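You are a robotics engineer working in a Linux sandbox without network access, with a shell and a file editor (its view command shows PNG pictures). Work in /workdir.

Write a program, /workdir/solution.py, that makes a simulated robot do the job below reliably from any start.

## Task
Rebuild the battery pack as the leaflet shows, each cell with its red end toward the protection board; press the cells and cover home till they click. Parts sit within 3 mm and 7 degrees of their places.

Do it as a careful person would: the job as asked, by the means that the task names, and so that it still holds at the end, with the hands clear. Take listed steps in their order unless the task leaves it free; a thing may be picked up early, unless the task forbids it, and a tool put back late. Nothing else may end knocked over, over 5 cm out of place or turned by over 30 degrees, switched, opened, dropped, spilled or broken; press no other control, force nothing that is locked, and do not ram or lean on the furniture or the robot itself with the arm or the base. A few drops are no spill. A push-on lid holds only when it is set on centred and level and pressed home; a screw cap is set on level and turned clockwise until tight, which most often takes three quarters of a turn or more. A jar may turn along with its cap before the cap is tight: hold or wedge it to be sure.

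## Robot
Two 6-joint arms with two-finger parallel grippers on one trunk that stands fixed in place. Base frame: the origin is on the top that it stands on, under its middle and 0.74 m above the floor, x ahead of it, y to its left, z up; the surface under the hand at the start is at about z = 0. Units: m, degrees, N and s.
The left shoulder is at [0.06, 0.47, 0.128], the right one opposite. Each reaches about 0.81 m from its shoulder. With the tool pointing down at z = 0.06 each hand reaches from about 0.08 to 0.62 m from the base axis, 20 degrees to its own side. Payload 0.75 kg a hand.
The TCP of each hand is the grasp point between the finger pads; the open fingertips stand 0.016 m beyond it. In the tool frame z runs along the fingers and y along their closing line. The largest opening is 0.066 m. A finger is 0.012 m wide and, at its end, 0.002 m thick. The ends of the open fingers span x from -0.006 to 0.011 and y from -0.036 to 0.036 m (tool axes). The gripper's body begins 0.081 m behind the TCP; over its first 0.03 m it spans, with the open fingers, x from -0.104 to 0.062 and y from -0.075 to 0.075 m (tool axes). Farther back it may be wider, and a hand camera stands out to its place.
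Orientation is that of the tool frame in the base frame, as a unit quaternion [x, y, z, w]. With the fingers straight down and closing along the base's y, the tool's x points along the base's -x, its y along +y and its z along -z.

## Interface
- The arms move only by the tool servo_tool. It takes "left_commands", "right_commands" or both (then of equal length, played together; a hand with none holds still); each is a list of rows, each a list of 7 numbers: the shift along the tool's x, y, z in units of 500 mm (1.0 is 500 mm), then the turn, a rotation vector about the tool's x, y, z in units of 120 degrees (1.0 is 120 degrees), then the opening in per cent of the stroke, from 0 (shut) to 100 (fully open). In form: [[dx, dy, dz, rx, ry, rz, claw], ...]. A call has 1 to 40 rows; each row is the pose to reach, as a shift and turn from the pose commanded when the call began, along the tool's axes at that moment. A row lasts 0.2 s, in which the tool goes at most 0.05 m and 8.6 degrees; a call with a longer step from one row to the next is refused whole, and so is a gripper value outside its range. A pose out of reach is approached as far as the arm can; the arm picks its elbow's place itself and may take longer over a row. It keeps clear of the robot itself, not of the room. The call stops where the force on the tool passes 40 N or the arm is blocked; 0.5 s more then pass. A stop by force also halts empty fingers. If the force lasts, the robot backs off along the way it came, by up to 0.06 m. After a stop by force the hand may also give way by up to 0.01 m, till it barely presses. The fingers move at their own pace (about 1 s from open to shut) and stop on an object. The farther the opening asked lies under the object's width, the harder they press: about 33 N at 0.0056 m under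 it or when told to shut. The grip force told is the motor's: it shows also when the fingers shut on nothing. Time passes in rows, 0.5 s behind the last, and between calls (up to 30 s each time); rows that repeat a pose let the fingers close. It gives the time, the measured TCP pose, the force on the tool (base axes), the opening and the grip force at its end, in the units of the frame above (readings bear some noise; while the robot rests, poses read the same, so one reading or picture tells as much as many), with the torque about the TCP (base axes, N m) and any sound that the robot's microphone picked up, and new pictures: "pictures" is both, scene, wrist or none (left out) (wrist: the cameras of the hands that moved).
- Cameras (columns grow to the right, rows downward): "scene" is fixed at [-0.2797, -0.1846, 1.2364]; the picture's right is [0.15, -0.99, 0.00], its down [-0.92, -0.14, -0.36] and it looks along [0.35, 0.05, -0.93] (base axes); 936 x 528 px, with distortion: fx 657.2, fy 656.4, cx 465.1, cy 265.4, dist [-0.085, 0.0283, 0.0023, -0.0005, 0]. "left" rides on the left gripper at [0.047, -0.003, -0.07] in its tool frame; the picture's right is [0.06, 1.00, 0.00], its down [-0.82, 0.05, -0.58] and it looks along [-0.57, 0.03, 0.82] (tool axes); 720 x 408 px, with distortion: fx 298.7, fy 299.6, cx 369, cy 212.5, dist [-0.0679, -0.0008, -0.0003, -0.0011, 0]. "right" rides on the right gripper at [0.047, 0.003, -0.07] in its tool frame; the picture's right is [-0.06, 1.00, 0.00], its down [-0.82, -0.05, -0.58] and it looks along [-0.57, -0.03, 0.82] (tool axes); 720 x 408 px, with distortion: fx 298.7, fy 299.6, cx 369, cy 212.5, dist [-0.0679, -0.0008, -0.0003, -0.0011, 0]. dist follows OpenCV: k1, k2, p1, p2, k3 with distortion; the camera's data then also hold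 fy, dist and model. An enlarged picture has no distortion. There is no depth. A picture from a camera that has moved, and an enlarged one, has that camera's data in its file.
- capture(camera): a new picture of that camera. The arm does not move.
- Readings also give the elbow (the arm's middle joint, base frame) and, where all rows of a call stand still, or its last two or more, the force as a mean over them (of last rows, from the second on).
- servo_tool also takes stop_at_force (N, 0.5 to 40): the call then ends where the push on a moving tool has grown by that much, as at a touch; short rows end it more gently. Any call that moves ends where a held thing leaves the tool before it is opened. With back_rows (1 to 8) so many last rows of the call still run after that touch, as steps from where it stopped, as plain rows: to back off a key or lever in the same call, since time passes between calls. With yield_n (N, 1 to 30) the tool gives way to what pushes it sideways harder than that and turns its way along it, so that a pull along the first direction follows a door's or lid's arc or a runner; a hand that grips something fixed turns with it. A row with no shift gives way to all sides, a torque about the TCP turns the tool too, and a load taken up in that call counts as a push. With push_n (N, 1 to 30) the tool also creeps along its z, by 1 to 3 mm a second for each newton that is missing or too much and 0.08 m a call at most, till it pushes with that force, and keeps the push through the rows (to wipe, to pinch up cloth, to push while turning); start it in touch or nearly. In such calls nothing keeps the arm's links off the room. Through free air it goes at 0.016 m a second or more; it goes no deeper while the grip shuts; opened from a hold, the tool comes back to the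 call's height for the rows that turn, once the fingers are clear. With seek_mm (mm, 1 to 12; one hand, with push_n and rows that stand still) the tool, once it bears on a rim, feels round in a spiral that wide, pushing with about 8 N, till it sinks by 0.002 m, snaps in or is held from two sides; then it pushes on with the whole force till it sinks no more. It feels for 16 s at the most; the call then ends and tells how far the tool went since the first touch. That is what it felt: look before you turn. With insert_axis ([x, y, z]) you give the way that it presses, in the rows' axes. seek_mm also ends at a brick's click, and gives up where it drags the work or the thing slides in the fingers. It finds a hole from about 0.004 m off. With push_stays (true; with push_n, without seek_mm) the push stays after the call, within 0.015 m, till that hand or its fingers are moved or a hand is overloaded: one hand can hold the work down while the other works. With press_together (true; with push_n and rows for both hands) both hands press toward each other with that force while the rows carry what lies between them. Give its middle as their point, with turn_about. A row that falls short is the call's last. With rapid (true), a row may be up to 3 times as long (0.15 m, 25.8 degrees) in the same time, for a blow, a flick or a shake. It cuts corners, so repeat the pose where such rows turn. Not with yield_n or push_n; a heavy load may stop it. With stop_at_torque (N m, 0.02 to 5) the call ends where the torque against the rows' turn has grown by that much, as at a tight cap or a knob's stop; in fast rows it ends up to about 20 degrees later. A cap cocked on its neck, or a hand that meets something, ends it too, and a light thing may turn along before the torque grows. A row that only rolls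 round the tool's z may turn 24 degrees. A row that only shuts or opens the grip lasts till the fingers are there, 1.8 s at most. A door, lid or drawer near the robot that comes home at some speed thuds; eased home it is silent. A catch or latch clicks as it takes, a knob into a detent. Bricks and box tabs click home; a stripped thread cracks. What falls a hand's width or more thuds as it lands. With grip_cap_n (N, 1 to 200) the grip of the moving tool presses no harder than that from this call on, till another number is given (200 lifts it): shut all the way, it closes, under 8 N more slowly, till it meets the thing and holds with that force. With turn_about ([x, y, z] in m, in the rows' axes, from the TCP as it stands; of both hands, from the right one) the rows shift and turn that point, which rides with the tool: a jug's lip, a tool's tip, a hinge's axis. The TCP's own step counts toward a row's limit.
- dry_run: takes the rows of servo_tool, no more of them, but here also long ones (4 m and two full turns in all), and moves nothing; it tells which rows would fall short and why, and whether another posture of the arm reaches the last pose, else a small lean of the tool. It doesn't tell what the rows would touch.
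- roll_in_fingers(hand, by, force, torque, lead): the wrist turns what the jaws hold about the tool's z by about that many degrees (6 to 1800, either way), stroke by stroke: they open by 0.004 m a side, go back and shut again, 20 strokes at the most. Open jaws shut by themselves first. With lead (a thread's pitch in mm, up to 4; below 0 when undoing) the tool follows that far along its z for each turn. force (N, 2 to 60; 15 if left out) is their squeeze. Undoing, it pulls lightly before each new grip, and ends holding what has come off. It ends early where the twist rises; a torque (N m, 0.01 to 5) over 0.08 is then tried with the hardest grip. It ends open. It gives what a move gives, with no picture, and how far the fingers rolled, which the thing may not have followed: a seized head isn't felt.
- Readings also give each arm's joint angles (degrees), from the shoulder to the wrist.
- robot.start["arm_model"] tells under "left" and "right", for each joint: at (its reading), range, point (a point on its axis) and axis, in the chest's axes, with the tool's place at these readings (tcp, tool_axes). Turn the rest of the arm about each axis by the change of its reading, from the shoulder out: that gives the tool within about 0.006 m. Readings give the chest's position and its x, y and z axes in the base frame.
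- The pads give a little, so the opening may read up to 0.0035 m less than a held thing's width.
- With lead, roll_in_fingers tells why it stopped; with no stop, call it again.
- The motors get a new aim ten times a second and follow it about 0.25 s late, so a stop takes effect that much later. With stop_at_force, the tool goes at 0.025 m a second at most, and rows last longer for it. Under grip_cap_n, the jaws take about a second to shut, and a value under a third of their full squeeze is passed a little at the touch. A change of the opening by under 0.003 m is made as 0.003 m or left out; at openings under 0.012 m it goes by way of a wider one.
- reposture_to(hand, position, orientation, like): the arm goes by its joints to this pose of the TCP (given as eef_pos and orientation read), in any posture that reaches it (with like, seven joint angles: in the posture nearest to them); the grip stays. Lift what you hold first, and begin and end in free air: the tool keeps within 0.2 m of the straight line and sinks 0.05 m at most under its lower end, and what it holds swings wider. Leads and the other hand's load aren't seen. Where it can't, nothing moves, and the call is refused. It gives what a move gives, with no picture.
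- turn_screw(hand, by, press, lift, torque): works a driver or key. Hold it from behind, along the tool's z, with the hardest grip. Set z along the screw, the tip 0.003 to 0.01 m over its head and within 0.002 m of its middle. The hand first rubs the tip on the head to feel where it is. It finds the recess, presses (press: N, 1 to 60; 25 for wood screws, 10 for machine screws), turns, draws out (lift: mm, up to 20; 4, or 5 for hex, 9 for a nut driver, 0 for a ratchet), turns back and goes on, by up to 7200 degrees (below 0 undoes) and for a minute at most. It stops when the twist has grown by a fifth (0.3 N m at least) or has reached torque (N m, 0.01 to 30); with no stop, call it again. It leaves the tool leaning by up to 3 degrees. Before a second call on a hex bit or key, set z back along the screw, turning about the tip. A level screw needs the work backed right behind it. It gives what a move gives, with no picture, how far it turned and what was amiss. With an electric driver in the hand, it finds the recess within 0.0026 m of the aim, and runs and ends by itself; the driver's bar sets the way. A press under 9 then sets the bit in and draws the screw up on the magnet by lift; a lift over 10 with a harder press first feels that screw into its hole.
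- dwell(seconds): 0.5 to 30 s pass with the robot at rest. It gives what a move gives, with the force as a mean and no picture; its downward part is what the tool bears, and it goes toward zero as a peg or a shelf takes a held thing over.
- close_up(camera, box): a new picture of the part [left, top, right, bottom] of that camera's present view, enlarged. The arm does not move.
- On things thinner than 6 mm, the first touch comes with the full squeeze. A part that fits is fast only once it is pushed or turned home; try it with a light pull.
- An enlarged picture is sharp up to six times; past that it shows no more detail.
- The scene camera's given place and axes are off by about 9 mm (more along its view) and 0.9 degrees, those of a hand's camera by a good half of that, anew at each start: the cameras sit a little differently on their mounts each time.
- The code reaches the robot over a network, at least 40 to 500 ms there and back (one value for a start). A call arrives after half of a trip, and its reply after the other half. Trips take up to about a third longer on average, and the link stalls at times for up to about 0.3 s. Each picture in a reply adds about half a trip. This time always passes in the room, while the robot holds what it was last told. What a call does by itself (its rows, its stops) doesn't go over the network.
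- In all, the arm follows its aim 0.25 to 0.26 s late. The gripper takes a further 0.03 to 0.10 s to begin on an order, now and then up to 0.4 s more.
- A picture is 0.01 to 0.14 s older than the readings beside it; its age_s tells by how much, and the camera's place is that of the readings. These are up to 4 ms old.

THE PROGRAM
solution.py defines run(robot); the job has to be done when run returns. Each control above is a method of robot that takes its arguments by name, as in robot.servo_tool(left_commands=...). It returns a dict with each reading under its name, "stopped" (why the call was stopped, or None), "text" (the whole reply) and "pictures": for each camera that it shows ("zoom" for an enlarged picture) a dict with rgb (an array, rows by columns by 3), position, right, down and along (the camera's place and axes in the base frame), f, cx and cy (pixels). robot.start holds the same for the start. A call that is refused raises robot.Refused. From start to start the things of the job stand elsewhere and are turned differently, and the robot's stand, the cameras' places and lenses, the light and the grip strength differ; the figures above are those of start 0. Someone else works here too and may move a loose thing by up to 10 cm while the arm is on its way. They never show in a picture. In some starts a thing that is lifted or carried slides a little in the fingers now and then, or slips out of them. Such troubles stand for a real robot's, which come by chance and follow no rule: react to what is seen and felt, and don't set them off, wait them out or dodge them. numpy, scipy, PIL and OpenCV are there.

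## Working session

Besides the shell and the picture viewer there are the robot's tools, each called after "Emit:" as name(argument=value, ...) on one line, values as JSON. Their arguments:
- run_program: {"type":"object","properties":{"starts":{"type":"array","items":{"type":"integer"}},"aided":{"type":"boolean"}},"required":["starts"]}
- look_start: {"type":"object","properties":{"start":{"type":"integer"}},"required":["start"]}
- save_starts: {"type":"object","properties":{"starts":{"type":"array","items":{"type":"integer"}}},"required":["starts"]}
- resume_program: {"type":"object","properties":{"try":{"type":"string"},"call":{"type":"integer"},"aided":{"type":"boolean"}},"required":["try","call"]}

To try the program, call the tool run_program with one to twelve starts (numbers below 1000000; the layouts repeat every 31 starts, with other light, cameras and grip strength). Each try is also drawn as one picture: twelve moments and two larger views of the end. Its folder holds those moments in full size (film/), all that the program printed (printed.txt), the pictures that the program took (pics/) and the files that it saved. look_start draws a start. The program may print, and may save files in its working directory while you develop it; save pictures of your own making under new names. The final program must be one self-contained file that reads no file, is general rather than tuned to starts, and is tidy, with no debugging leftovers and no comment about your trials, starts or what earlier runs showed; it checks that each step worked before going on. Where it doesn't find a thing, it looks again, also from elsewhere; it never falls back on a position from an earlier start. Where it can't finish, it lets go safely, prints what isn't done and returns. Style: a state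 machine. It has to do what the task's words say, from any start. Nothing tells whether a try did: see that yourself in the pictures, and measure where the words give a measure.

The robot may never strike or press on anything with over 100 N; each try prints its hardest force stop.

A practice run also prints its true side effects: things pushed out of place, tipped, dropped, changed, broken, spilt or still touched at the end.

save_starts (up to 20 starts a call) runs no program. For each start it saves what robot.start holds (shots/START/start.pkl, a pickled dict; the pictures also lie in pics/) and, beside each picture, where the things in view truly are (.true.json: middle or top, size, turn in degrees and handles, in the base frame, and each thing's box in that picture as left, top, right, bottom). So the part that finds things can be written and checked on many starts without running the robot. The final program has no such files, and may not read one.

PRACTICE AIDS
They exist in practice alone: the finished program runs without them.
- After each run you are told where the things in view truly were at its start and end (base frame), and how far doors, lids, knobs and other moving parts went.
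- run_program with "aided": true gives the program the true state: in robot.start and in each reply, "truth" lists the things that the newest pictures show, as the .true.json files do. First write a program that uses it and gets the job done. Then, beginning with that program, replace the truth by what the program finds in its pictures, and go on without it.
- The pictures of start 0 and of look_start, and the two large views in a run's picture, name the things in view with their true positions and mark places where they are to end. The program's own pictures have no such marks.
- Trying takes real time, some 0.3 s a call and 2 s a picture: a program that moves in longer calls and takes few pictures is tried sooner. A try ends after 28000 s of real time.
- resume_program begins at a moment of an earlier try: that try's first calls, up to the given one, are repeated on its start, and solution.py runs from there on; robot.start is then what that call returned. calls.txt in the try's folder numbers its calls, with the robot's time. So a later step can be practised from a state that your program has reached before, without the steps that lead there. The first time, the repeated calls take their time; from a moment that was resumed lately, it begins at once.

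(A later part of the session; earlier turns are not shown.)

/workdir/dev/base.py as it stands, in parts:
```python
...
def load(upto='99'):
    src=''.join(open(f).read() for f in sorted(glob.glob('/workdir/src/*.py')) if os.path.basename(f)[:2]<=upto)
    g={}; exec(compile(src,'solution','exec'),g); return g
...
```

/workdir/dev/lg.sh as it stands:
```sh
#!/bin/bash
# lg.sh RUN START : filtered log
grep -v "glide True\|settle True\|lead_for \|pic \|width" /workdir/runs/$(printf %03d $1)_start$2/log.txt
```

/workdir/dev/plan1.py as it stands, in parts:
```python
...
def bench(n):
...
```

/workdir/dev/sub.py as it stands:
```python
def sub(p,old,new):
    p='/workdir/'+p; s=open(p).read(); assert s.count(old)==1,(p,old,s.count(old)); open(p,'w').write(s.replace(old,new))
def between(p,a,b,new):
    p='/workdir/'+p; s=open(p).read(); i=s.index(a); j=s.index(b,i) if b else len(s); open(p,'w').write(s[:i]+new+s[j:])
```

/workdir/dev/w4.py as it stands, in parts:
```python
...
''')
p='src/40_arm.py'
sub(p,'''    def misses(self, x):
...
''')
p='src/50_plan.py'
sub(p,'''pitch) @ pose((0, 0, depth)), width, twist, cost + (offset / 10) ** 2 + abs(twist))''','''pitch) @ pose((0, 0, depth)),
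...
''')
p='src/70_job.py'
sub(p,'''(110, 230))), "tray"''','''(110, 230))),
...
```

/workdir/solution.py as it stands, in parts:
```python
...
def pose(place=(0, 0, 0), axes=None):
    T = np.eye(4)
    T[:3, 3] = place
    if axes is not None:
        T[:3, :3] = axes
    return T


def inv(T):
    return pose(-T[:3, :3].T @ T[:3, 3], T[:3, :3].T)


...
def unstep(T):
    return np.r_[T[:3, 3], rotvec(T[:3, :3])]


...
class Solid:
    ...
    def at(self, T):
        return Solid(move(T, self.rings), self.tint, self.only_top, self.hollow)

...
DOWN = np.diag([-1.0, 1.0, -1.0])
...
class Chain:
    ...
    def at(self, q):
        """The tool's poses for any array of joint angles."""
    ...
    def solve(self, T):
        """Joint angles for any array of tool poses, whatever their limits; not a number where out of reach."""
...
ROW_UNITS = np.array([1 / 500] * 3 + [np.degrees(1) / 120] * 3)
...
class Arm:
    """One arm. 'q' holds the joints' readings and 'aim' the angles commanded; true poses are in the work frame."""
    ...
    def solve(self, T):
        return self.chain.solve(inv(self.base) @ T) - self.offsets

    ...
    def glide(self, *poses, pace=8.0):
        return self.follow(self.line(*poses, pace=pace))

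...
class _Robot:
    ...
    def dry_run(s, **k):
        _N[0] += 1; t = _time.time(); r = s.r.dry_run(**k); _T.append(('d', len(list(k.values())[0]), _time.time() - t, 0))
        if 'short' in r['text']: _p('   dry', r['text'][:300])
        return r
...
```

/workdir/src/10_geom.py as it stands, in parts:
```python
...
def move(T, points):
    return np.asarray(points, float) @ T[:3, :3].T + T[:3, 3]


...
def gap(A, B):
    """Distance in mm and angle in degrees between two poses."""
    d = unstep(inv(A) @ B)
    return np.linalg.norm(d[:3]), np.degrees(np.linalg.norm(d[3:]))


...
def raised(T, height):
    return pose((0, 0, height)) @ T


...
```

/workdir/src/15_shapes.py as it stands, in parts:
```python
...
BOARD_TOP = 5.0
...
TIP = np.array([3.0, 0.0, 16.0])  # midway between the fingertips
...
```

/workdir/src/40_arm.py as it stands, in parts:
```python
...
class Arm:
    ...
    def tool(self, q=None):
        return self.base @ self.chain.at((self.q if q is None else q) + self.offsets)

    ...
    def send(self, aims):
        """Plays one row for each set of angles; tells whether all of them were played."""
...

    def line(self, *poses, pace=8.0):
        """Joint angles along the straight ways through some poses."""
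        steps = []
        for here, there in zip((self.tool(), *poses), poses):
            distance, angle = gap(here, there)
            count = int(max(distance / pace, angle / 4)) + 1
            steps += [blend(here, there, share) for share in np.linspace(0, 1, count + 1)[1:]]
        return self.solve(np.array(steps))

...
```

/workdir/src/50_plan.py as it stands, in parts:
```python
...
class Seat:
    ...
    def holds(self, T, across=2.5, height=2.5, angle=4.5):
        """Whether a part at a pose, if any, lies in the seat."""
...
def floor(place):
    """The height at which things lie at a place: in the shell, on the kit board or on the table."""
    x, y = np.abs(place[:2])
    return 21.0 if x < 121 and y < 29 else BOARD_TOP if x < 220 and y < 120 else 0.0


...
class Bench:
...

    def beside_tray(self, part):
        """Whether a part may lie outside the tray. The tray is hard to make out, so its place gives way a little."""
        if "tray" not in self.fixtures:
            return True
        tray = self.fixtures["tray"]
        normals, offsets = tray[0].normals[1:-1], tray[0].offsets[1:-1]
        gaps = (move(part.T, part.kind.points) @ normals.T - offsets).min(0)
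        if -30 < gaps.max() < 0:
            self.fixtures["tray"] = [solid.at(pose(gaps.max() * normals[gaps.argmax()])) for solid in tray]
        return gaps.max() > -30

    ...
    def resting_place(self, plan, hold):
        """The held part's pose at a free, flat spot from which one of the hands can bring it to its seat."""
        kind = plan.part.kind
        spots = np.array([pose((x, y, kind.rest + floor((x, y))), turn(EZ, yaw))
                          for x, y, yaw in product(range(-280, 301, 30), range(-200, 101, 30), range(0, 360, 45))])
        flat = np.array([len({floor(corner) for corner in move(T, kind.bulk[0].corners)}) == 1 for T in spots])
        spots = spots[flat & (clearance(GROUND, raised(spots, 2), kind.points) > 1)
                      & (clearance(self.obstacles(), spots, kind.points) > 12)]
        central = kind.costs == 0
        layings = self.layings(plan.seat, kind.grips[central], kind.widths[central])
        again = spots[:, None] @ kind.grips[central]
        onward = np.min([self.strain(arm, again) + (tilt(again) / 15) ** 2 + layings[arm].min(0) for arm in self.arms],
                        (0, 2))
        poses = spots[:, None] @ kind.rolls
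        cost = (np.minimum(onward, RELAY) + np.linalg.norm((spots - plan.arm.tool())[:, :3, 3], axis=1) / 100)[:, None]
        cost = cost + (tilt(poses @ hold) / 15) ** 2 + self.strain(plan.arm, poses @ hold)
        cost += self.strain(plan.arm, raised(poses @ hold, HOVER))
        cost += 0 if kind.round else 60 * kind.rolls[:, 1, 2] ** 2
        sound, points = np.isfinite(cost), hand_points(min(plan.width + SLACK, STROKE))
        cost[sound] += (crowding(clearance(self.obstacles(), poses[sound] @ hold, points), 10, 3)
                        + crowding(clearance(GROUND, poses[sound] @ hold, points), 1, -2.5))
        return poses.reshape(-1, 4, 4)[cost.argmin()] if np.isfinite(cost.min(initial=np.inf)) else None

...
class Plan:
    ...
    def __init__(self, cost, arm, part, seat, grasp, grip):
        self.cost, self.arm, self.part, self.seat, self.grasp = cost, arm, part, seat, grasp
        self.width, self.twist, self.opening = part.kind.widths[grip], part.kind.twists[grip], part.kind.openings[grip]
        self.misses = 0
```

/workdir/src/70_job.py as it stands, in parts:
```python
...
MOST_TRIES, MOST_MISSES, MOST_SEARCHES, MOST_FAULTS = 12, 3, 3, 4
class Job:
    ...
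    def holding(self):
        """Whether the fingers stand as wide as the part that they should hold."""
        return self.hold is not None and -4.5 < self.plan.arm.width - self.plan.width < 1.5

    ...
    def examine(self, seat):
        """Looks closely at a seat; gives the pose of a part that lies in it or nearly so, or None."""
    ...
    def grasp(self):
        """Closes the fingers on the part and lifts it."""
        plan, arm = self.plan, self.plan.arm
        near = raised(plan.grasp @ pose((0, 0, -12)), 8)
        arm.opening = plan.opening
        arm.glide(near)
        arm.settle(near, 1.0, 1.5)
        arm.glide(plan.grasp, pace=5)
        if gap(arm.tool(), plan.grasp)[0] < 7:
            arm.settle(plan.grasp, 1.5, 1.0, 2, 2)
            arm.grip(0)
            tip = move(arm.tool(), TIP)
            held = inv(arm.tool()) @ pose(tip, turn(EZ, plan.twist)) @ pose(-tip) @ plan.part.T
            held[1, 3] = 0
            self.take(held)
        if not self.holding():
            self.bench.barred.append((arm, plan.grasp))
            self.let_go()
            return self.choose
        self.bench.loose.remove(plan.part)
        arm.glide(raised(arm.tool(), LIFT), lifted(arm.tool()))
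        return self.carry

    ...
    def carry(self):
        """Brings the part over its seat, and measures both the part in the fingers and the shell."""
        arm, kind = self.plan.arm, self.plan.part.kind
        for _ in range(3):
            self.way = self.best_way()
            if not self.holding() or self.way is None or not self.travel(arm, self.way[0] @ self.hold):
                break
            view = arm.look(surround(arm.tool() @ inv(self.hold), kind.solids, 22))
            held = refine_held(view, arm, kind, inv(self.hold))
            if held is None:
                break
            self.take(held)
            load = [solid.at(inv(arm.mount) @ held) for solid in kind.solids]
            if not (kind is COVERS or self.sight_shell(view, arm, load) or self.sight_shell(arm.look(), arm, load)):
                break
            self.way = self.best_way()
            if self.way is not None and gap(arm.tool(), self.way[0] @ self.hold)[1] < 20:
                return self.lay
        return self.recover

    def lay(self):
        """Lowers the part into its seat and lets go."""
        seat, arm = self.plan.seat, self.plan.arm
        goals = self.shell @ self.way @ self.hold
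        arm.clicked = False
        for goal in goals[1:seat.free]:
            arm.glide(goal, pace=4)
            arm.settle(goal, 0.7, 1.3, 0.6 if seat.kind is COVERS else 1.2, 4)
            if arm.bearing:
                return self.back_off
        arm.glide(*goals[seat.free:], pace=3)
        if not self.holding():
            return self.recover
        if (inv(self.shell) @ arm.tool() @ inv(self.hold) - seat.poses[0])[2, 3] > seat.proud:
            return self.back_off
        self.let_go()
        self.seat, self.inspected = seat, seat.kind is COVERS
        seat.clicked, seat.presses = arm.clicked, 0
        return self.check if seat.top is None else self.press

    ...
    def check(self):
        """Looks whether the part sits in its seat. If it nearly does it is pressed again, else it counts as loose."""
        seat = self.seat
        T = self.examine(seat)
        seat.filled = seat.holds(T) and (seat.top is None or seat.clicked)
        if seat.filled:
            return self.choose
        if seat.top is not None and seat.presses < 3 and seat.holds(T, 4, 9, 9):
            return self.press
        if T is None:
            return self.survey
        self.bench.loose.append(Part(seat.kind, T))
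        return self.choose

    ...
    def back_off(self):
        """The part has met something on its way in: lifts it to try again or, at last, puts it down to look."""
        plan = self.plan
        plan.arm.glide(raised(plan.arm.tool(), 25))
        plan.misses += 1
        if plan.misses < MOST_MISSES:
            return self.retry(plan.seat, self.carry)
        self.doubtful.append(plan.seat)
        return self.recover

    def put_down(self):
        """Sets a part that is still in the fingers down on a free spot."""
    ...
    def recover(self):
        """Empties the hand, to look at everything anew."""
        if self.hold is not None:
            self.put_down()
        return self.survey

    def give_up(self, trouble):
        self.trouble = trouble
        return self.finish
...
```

```bash
cd /workdir/dev; ./lg.sh 46 640053 | grep -v "fit_shell\|fit_fing\|settle\|grip " | awk '/^> search/{f=1} f' | head -90 | cut -c1-260
```

```text
> search call 42
   loose ce(-181.0 75.9 13.9|y0.4 p-0.2 r0.0) ce(-115.5 -128.0 9.1|y100.8 p0.1 r0.0) ce(39.7 -189.4 9.0|y149.8 p0.0 r0.0) ce(173.0 -80.2 14.1|y15.6 p-0.1 r0.0) ce(-181.0 0.9 13.9|y179.7 p-0.0 r0.0) ce(-10.0 -159.9 9.1|y-156.1 p-0.1 r0.0) co(19.0 89.1 4.2|y-0.5
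> choose call 42
   plan protection board right 0.02 (261.8 -67.3 -0.0|y80.9 p-0.1 r-0.0) (261.8 -67.3 9.0|t0) try 1 twist 0
> approach call 42
   refine_part (262.0 -66.3 0.0|y80.5 p-0.2 r0.1) 1.00/343(e1.00/110)
   plan right 0.11 (262.0 -66.3 9.0|t0)
> grasp call 47
> carry call 54
   refine_held (3.5 0.1 24.4|y179.7 p-1.9 r-0.3) 0.93/163(e0.87/86)
> lay call 57
> back_off call 65
> carry call 66
   refine_held (3.6 0.0 24.0|y179.6 p-2.7 r0.1) 0.93/164(e0.87/86)
> lay call 69
> check call 75
   find_seated True protection board (103.9 0.6 18.1|y-90.5 p0.2 r0.0) 0.87/519(e0.98/168)
> choose call 78
   plan cell 2 of the far row left 0.69 (-181.0 0.9 13.9|y179.7 p-0.0 r0.0) (-181.0 0.9 6.9|t0) try 1 twist 0
> approach call 78
   refine_part (-178.5 0.9 14.1|y179.9 p-1.6 r0.0) 0.90/237(e0.72/74)
   plan left 0.89 (-178.3 0.9 7.1|t2)
> grasp call 83
> carry call 90
   refine_held (3.3 0.1 7.7|y0.0 p-1.6 r0.0) 0.97/166(e0.96/79)
> lay call 94
> press call 102
   ! call 108 left None ['heard: snap'] [ 0.  -1.2 13.5]
> choose call 111
   plan cell 3 of the far row left 0.69 (-181.0 75.9 13.9|y0.4 p-0.2 r0.0) (-181.0 75.9 6.9|t0) try 1 twist 0
> approach call 111
   refine_part (-179.0 76.0 14.1|y-0.0 p0.2 r0.0) 0.87/238(e0.66/76)
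   plan left 0.86 (-179.0 76.0 7.1|t0)
> grasp call 115
> carry call 124
   refine_held (3.9 -0.1 8.3|y-179.4 p-1.2 r0.0) 0.98/154(e0.99/73)
> lay call 127
> press call 138
   ! call 144 left None ['heard: snap'] [-1.6 -3.8 16.7]
> choose call 147
   plan cell 1 of the far row right 2.04 (173.0 -80.2 14.1|y15.6 p-0.1 r0.0) (180.0 -78.3 9.1|t8) try 1 twist 0
> approach call 147
   refine_part (174.0 -80.8 14.7|y9.5 p2.0 r-0.1) 0.98/291(e0.99/82)
   plan right 2.43 (181.4 -79.6 10.1|t6)
> grasp call 152
> carry call 157
   refine_held (10.7 -0.1 11.2|y179.2 p-4.7 r0.1) 0.99/208(e1.00/80)
> lay call 160
> press call 170
   ! call 176 right None ['heard: snap'] [-0.1 -2.6 15.2]
> choose call 179
   plan cell 3 of the near row left 2.91 (-115.5 -128.0 9.1|y100.8 p0.1 r0.0) (-115.1 -129.9 2.4|t16) try 1 twist 0
> approach call 179
   refine_part None 0.00/233(e0.00/72) 0.00/275(e0.00/84) 0.00/212(e0.00/64) 0.00/234(e0.00/63) 0.00/238(e0.00/76)
   plan left 2.91 (-115.1 -129.9 2.4|t16)
> look_around call 185
   loose ce(39.7 -189.4 9.0|y149.8 p0.0 r0.0) ce(-10.0 -159.9 9.1|y-156.1 p-0.1 r0.0) co(19.0 89.1 4.2|y-0.5 p0.5 r-0.4)
> survey call 187
   find_shell (1.0 -0.8 1.3|y-0.1 p0.2 r-0.0) 0.73/947(e0.78/366) 0.31/1020(e0.08/384) 0.31/898(e0.07/355)
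   loose ce(39.7 -189.4 9.0|y149.9 p0.0 r0.0) ce(-9.9 -159.9 9.1|y-156.2 p-0.1 r0.0) ce(-151.2 -275.3 9.0|y39.1 p-0.1 r0.0) co(19.0 89.1 4.2|y-0.5 p0.5 r-0.4)
> search call 190
   loose ce(39.7 -189.4 9.0|y149.9 p0.0 r0.0) ce(-9.9 -159.9 9.1|y-156.2 p-0.1 r0.0) ce(-151.2 -275.3 9.0|y39.1 p-0.1 r0.0) co(19.0 89.1 4.2|y-0.5 p0.5 r-0.4)
> choose call 190
   plan cell 2 of the near row left 7.08 (-9.9 -159.9 9.1|y-156.2 p-0.1 r0.0) (-9.1 -161.7 5.6|t30) try 1 twist 0
> approach call 190
   refine_part (-10.9 -160.8 10.5|y-155.0 p0.4 r0.0) 0.97/233(e0.96/78)
   plan left 6.78 (-9.8 -163.1 6.1|t30)
> grasp call 194
> carry call 204
   refine_held (3.3 0.0 12.1|y-0.6 p0.6 r0.0) 0.93/168(e0.99/77)
> lay call 208
> press call 221
   ! call 228 left None ['heard: snap'] [-1.   2.2 12.8]
> choose call 231
   plan cell 1 of the near row right 9.12 (39.7 -189.4 9.0|y149.9 p0.0 r0.0) (38.8 -190.9 6.6|t36) try 1 twist 0
> approach call 231
   refine_part (39.7 -189.3 9.1|y149.1 p0.5 r0.0) 0.95/246(e0.93/74)
   plan right 9.19 (38.8 -190.8 6.7|t36)
> grasp call 237
> carry call 245
   refine_held (3.8 0.1 14.2|y179.1 p-0.2 r0.0) 0.96/187(e0.96/81)
> lay call 249
> press call 258
   ! call 266 right None ['heard: snap'] [ 1.6 -1.5 14.3]
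> choose call 269
   plan cell 3 of the near row right inf (-151.2 -275.3 9.0|y39.1 p-0.1 r0.0) (-145.0 -275.8 5.9|t63) try 2 twist 0
> reconsider call 269
> choose call 269
   plan cell 3 of the near row right inf (-151.2 -275.3 9.0|y39.1 p-0.1 r0.0) (-145.0 -275.8 5.9|t63) try 3 twist 0
> reconsider call 269
```

View /workdir/runs/046_start640053/film.png

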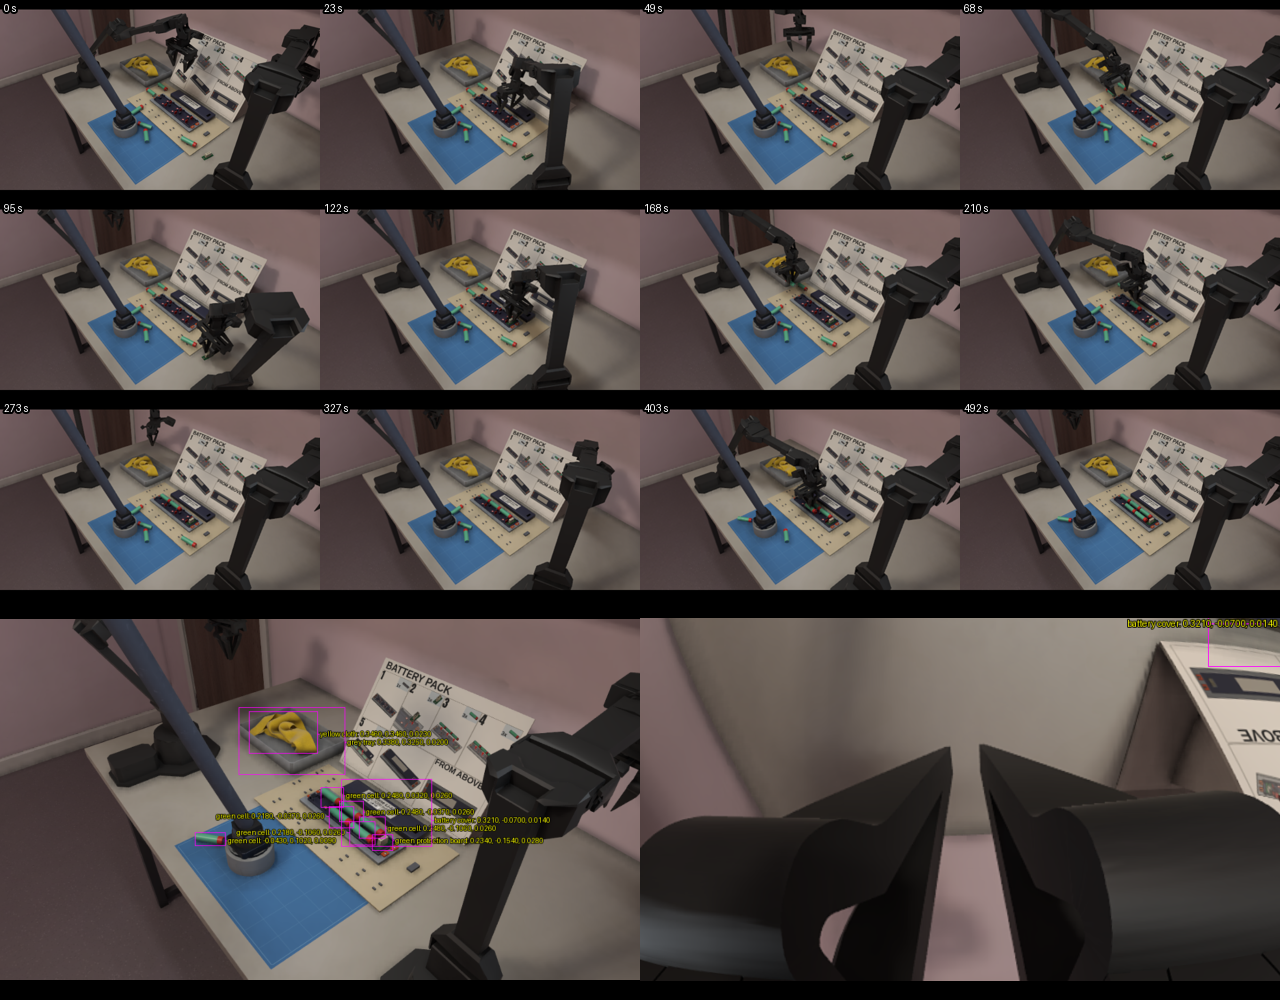

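```bash
cd /workdir/dev; python - <<'E'
import pickle
st=pickle.load(open('../shots/27/start.pkl','rb'))
for s in ('left','right'):
    m=st['arm_model'][s]; print(s); 
    for k in m: print(' ',k,m[k])
E
cat > reach.py <<'E'
def run(robot):
    for side in ('left','right'):
        arm = Arm(robot, side)
        arm.chain.limits[0] = (-170, 170)
        arm.glide(pose((270, -arm.sign*480, 250), DOWN), pace=25)
        s = -arm.sign
        for x, y, z in ((120,102,60),(60,150,60),(0,150,60),(-43,102,60),(-43,102,200),(-100,150,60),(-150,200,60),(-200,300,60),(-250,470,100),(60,250,150),(60,100,300),(100,100,300),(140,100,300)):
            T = pose((x, s*y, z), DOWN)
            q = arm.chain.solve(T)
            six = unstep(inv(arm.chain.at(arm.aim)) @ T)
            r = robot.dry_run(**{f'{side}_commands': [[*map(float, six*ROW_UNITS), 100]]})
            print(side, (x,y,z), 'waist %.0f' % q[0], r['text'][:330].replace('\n',' '))
        break
E
cat ../src/*.py reach.py > ../solution.py
```

```text
left
  at [0.27, -3.88, 0.0, 94.22, -0.08, 90.86, 0.19]
  range [[-175.0, 175.0], [-104.0, 70.0], [0.0, 0.0], [2.0, 178.0], [-175.0, 175.0], [-105.0, 126.0], [-175.0, 175.0]]
  point [[0.06, 0.47, -0.048], [0.06, 0.47, 0.0], [0.06, 0.47, 0.0], [0.0991, 0.4698, 0.3034], [0.2991, 0.4689, 0.3022], [0.3991, 0.4684, 0.3016], [0.3969, 0.4685, 0.1969]]
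  axis [[0.0, 0.0, -1.0], [0.0048, 1.0, 0.0], [0.0, 0.0, 0.0], [0.0048, 1.0, 0.0], [-1.0, 0.0048, 0.0058], [0.0048, 1.0, 0.0014], [0.0208, -0.0015, 0.9998]]
  slides [False, False, False, False, False, False, False]
  tcp [0.395, 0.4687, 0.1019]
  tool_axes [[-0.9998, 0.0006, 0.0201], [0.0007, 1.0, 0.0015], [-0.0201, 0.0015, -0.9998]]
right
  at [10.99, 1.19, 0.0, 86.88, -0.09, 93.11, 10.85]
  range [[-175.0, 175.0], [-104.0, 70.0], [0.0, 0.0], [2.0, 178.0], [-175.0, 175.0], [-105.0, 126.0], [-175.0, 175.0]]
  point [[0.06, -0.47, -0.048], [0.06, -0.47, 0.0], [0.06, -0.47, 0.0], [0.1245, -0.4575, 0.2987], [0.3208, -0.4193, 0.3055], [0.4189, -0.4003, 0.3088], [0.4168, -0.4009, 0.2041]]
  axis [[0.0, 0.0, 1.0], [-0.1907, 0.9817, 0.0], [0.0, 0.0, 0.0], [-0.1907, 0.9817, 0.0], [0.9811, 0.1906, 0.0337], [-0.1906, 0.9817, -0.0016], [-0.0198, -0.0055, -0.9998]]
  slides [False, False, False, False, False, False, False]
  tcp [0.415, -0.4014, 0.1091]
  tool_axes [[-0.9998, -0.0017, 0.019], [-0.0018, 1.0, -0.0054], [-0.019, -0.0055, -0.9998]]
```

Emit:
run_program(starts=[27], aided=true)

```text
start 27: the program ran to its end; ended at 5 s after 14 calls; force stops 0; side effects: none; picture: runs/047_start27/film.png
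truly, at the start (base frame, m): green protection board middle [0.165, -0.312, 0.01], turned 80.0 degrees; green cell middle [0.101, 0.062, 0.013], turned 5.0 degrees; green cell middle [0.073, -0.039, 0.009], turned 115.0 degrees; green cell middle [0.043, -0.089, 0.009], turned 59.0 degrees; green cell middle [0.151, -0.224, 0.016], turned -75.0 degrees; green cell middle [0.233, 0.13, 0.015], turned 90.0 degrees; green cell middle [0.308, 0.13, 0.015], turned -90.0 degrees; battery cover middle [0.321, -0.07, 0.014], turned -90.0 degrees; yellow cloth middle [0.346, 0.346, 0.023], its own corners [[0.367, 0.235, 0.005], [0.377, 0.349, 0.005], [0.267, 0.422, 0.005], [0.401, 0.314, 0.005]], 21% lying open; grey tray middle [0.338, 0.325, 0.02], turned -90.0 degrees; battery leaflet middle [0.478, -0.05, 0.133], turned -90.0 degrees
truly, at the end (base frame, m): green protection board middle [0.165, -0.312, 0.01], turned 80.0 degrees; green cell middle [0.101, 0.062, 0.013], turned 5.0 degrees; green cell middle [0.073, -0.039, 0.009], turned 115.0 degrees; green cell middle [0.043, -0.089, 0.009], turned 59.0 degrees; green cell middle [0.151, -0.224, 0.016], turned -75.0 degrees; green cell middle [0.233, 0.13, 0.015], turned 90.0 degrees; green cell middle [0.308, 0.13, 0.015], turned -90.0 degrees; battery cover middle [0.321, -0.07, 0.014], turned -90.0 degrees; yellow cloth middle [0.346, 0.346, 0.023], its own corners [[0.367, 0.235, 0.005], [0.377, 0.349, 0.005], [0.267, 0.422, 0.005], [0.401, 0.314, 0.005]], 21% lying open; grey tray middle [0.338, 0.325, 0.02], turned -90.0 degrees; battery leaflet middle [0.478, -0.05, 0.133], turned -90.0 degrees
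 turned by [-21.0, 21.0, 0.0] degrees about the base axes)
left (0, 150, 60) waist 101 left hand would fall short: row 1 (row 1: the arm would meet the robot's body; short by 0.185 m and 0.0 degrees; no clear posture reaches the last pose from here)
left (-43, 102, 60) waist 106 left hand would fall short: row 1 (row 1: the arm would meet the robot's body; short by 0.252 m and 0.0 degrees; no clear posture reaches the last pose from here)
left (-43, 102, 200) waist 106 left hand would fall short: row 1 (row 1: the arm would meet the robot's body; short by 0.238 m and 0.0 degrees; no clear posture reaches the last pose from here)
left (-100, 150, 60) waist 117 left hand would fall short: row 1 (row 1: the arm would meet the robot's body; short by 0.283 m and 0.0 degrees; no clear posture reaches the last pose from here)
left (-150, 200, 60) waist 128 left hand would fall short: row 1 (row 1: the arm would meet the robot's body; short by 0.308 m and 0.0 degrees; no clear posture reaches the last pose from here)
left (-200, 300, 60) waist 147 left hand would fall short: row 1 (row 1: the arm would meet the robot's body; short by 0.319 m and 0.0 degrees; no clear posture reaches the last pose from here)
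left (-250, 470, 100) waist -180 left hand would fall short: row 1 (row 1: the arm would meet the robot's body; short by 0.337 m and 0.0 degrees; no clear posture reaches the last pose from here)
left (60, 250, 150) waist 90 left hand would fall short: row 1 (row 1: the arm would meet the robot's body; short by 0.067 m and 0.0 degrees; no clear posture reaches the last pose from here; it does with the tool turned by [-21.0, 21.0, 0.0] degrees about the base axes)
left (60, 100, 300) waist 90 left hand would fall short: row 1 (row 1: the arm would meet the robot's body; short by 0.135 m and 0.0 degrees; no clear posture reaches the last pose from here; it does with the tool turned by [0.0, 30.0, 0.0] degrees about the base axes)
left (100, 100, 300) waist 84 left hand would fall short: row 1 (row 1: the arm would meet the robot's body; short by 0.084 m and 0.0 degrees; no clear posture reaches the last pose from here; it does with the tool turned by [0.0, 15.0, 0.0] degrees about the base axes)
left (140, 100, 300) waist 78 left hand would fall short: row 1 (row 1: the arm would meet the robot's body; short by 0.021 m and 0.0 degrees; no clear posture reaches the last pose from here; it does with the tool turned by [-15.0, 0.0, 0.0] degrees about the base axes)
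```

```bash
cd /workdir/dev; cp -r ../src ../src_bak46; cat > w5.py <<'E'
from sub import *
p='src/70_job.py'
sub(p,'''        arm.clicked = False
        for goal''','''        arm.clicked, self.plan.retreat = False, arm.aim
        for goal''')
sub(p,'''        if not self.holding():
            return self.recover
        if (inv(self.shell) @ arm.tool() @ inv(self.hold) - seat.poses[0])[2, 3] > seat.proud:
            return self.back_off
''','''        if not arm.clicked:  # a click counts for more than the height, since the part may have slid in the fingers
            if not self.holding():
                return self.recover
            if (inv(self.shell) @ arm.tool() @ inv(self.hold) - seat.poses[0])[2, 3] > seat.proud:
                return self.back_off
''')
sub(p,'''        plan.arm.glide(raised(plan.arm.tool(), 25))
''','''        plan.arm.retrace(plan.retreat)
''')
sub(p,'''        self.doubtful.append(plan.seat)
        return self.recover
''','''        return self.recover
''')
sub(p,'''        if self.hold is not None:
            self.put_down()
        return self.survey
''','''        if self.hold is not None:
            self.put_down()
            if self.plan.misses >= MOST_MISSES or floor(move(self.plan.arm.tool(), TIP)) > BOARD_TOP:
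                self.doubtful.append(self.plan.seat)
        return self.survey
''')
sub(p,'''"""Empties the hand, to look at everything anew."""''','''"""Empties the hand, to look at everything anew; also into the seat, if something may lie there."""''')
sub(p,'''        T = self.examine(seat)
        seat.filled = seat.holds(T) and (seat.top is None or seat.clicked)
''','''        T = self.examine(seat)
        self.bench.forget(seat.kind, T)
        seat.filled = seat.holds(T) and (seat.top is None or seat.clicked)
''')
p='src/50_plan.py'
sub(p,'''        self.misses = 0
''','''        self.misses, self.retreat = 0, None  # how often it didn't go in, and the arm's aim before it was lowered
''')
sub(p,'range(-280, 301, 30), range(-200, 101, 30), range(0, 360, 45))])','range(-280, 301, 30), range(-205, 86, 29), range(0, 360, 45))])')
sub(p,'''    def beside_tray(self''','''    def forget(self, kind, T):
        """Strikes the loose parts of a kind off the list that were thought to lie near a pose, if any."""
        self.loose = [part for part in self.loose if T is None or part.kind is not kind or gap(part.T, T)[0] > 18]

    def beside_tray(self''')
sub('src/40_arm.py','''    def line(self''','''    def retrace(self, aim):
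        """Goes back to an earlier aim. That takes a push off the tool without letting it spring aside."""
        self.way = np.sign(aim - self.aim) * (np.abs(aim - self.aim) > 2 * self.play)
        self.send(np.linspace(self.aim, aim, 8)[1:])

    def line(self''')
E
python w5.py; cat drop.py; cat doubt.py; sed -n '/def check/,/def put_down/p' ../src/70_job.py
```

```text
_DROPPED = {}; _RNG = np.random.default_rng(); _st = _Robot.servo_tool
def _st2(s, **k):
    j = _J[0]
    if _STATE[0] == 'carry' and j.hold is not None and j.holding():
        kind = j.plan.part.kind; key = list(k)[0]; rows = k[key]
        if len(rows) > 6 and _DROPPED.get(kind.name, 0) < DROPS[kind.name][0] and _RNG.random() < DROPS[kind.name][1]:
            _DROPPED[kind.name] = _DROPPED.get(kind.name, 0) + 1; n = _RNG.integers(0, len(rows) - 3)
            k = {key: [r[:6] + [min(100, (j.plan.width + 4) / 0.66) if i >= n else r[6]] for i, r in enumerate(rows)]}
            _p('   DROP', kind.name, n, len(rows))
    return _st(s, **k)
_Robot.servo_tool = _st2
_sd = Job.seated
def _sd2(s, view, arm, seat):
    T = _sd(s, view, arm, seat)
    return raised(T, 3.5) if T is not None and seat.kind is CELLS else T
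Job.seated = _sd2
_ex = Job.examine
def _ex2(s, seat):
    T = _ex(s, seat)
    return raised(T, 3.5) if T is not None and seat.kind is CELLS else T
Job.examine = _ex2
    def check(self):
        """Looks whether the part sits in its seat. If it nearly does it is pressed again, else it counts as loose."""
        seat = self.seat
        T = self.examine(seat)
        self.bench.forget(seat.kind, T)
        seat.filled = seat.holds(T) and (seat.top is None or seat.clicked)
        if seat.filled:
            return self.choose
        if seat.top is not None and seat.presses < 3 and seat.holds(T, 4, 9, 9):
            return self.press
        if T is None:
            return self.survey
        self.bench.loose.append(Part(seat.kind, T))
        return self.choose

    # ------------------------------------------------------------ when something has gone amiss

    def back_off(self):
        """The part has met something on its way in: lifts it to try again or, at last, puts it down to look."""
        plan = self.plan
        plan.arm.retrace(plan.retreat)
        plan.misses += 1
        if plan.misses < MOST_MISSES:
            return self.retry(plan.seat, self.carry)
        return self.recover

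    def put_down(self):
```

```bash
cd /workdir && ls && ls dev src && awk 'length>120 {print FILENAME": "FNR}' src/*.py; cat dev/build.sh; wc -l src/*.py
```

```text
dev
pics
runs
shots
solution.py
src
src_bak27
src_bak29
src_bak35
src_bak43
src_bak46
start0
dev:
P0.pkl
P1.pkl
P2.pkl
a.png
b.png
b3.sh
ba.py
base.py
build.sh
c.png
cal.pkl
cams.pkl
covstat.py
debug.py
doubt.py
drop.py
e1.py
e10.py
e11.py
e12.py
e13.py
e14.py
e2.py
e3.py
e4.py
e5.py
e6.py
e7.py
e8.py
e9.py
exp2.py
exp3.py
exp4.py
exp5.py
exp6.py
explib.py
fing.py
geo1.py
geo2.py
geo3.py
geo4.py
geo5.py
graspstat.py
lay.py
laystat.py
lean.py
lean2.py
lean3.py
lg.sh
m0.png
m12.png
m18.png
m24.png
m30.png
m6.png
mc1.py
mont.py
o0.txt
o1.txt
old_kin.py
pcbstat.py
pcbx.py
plan1.py
plan2.py
probe1.py
probe2.py
reach.py
show.py
sub.py
t1.py
t10.py
t11.py
t12.py
t13.py
t14.py
t15.py
t16.py
t17.py
t18.py
t19.py
t2.py
t20.py
t21.py
t22.py
t23.py
t24.py
t25.py
t26.py
t27.py
t28.py
t29.py
t3.py
t30.py
t31.py
t32.py
t33.py
t34.py
t35.py
t36.py
t37.py
t38.pkl
t38.py
t39.py
t3b.py
t4.py
t40.py
t41.py
t42.py
t43.py
t44.py
t45.py
t46.py
t47.py
t48.py
t49.py
t5.py
t50.py
t51.py
t52.py
t53.py
t54.pkl
t54.py
t6.py
t7.py
t8.py
t9.py
tm.py
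trans.py
u1.py
u2.py
u3.pkl
u3.py
u4.py
u5.py
v1.py
v2.py
w1.py
w2.py
w3.py
w4.py
w5.py
xlib.py
xlib2.py

src:
00_head.py
10_geom.py
15_shapes.py
20_vision.py
30_kin.py
40_arm.py
50_plan.py
60_sight.py
70_job.py
#!/bin/bash
# build.sh [final | EXTRA python line]
cd /workdir
if [ "$1" = final ]; then cat src/*.py > solution.py; else (cat src/*.py dev/debug.py; echo "$1") > solution.py; fi
python -c "import ast;ast.parse(open('/workdir/solution.py').read())" && python -m pyflakes solution.py 2>/dev/null | head
   27 src/00_head.py
  155 src/10_geom.py
   87 src/15_shapes.py
  251 src/20_vision.py
   74 src/30_kin.py
  224 src/40_arm.py
  356 src/50_plan.py
  130 src/60_sight.py
  505 src/70_job.py
 1809 total
```

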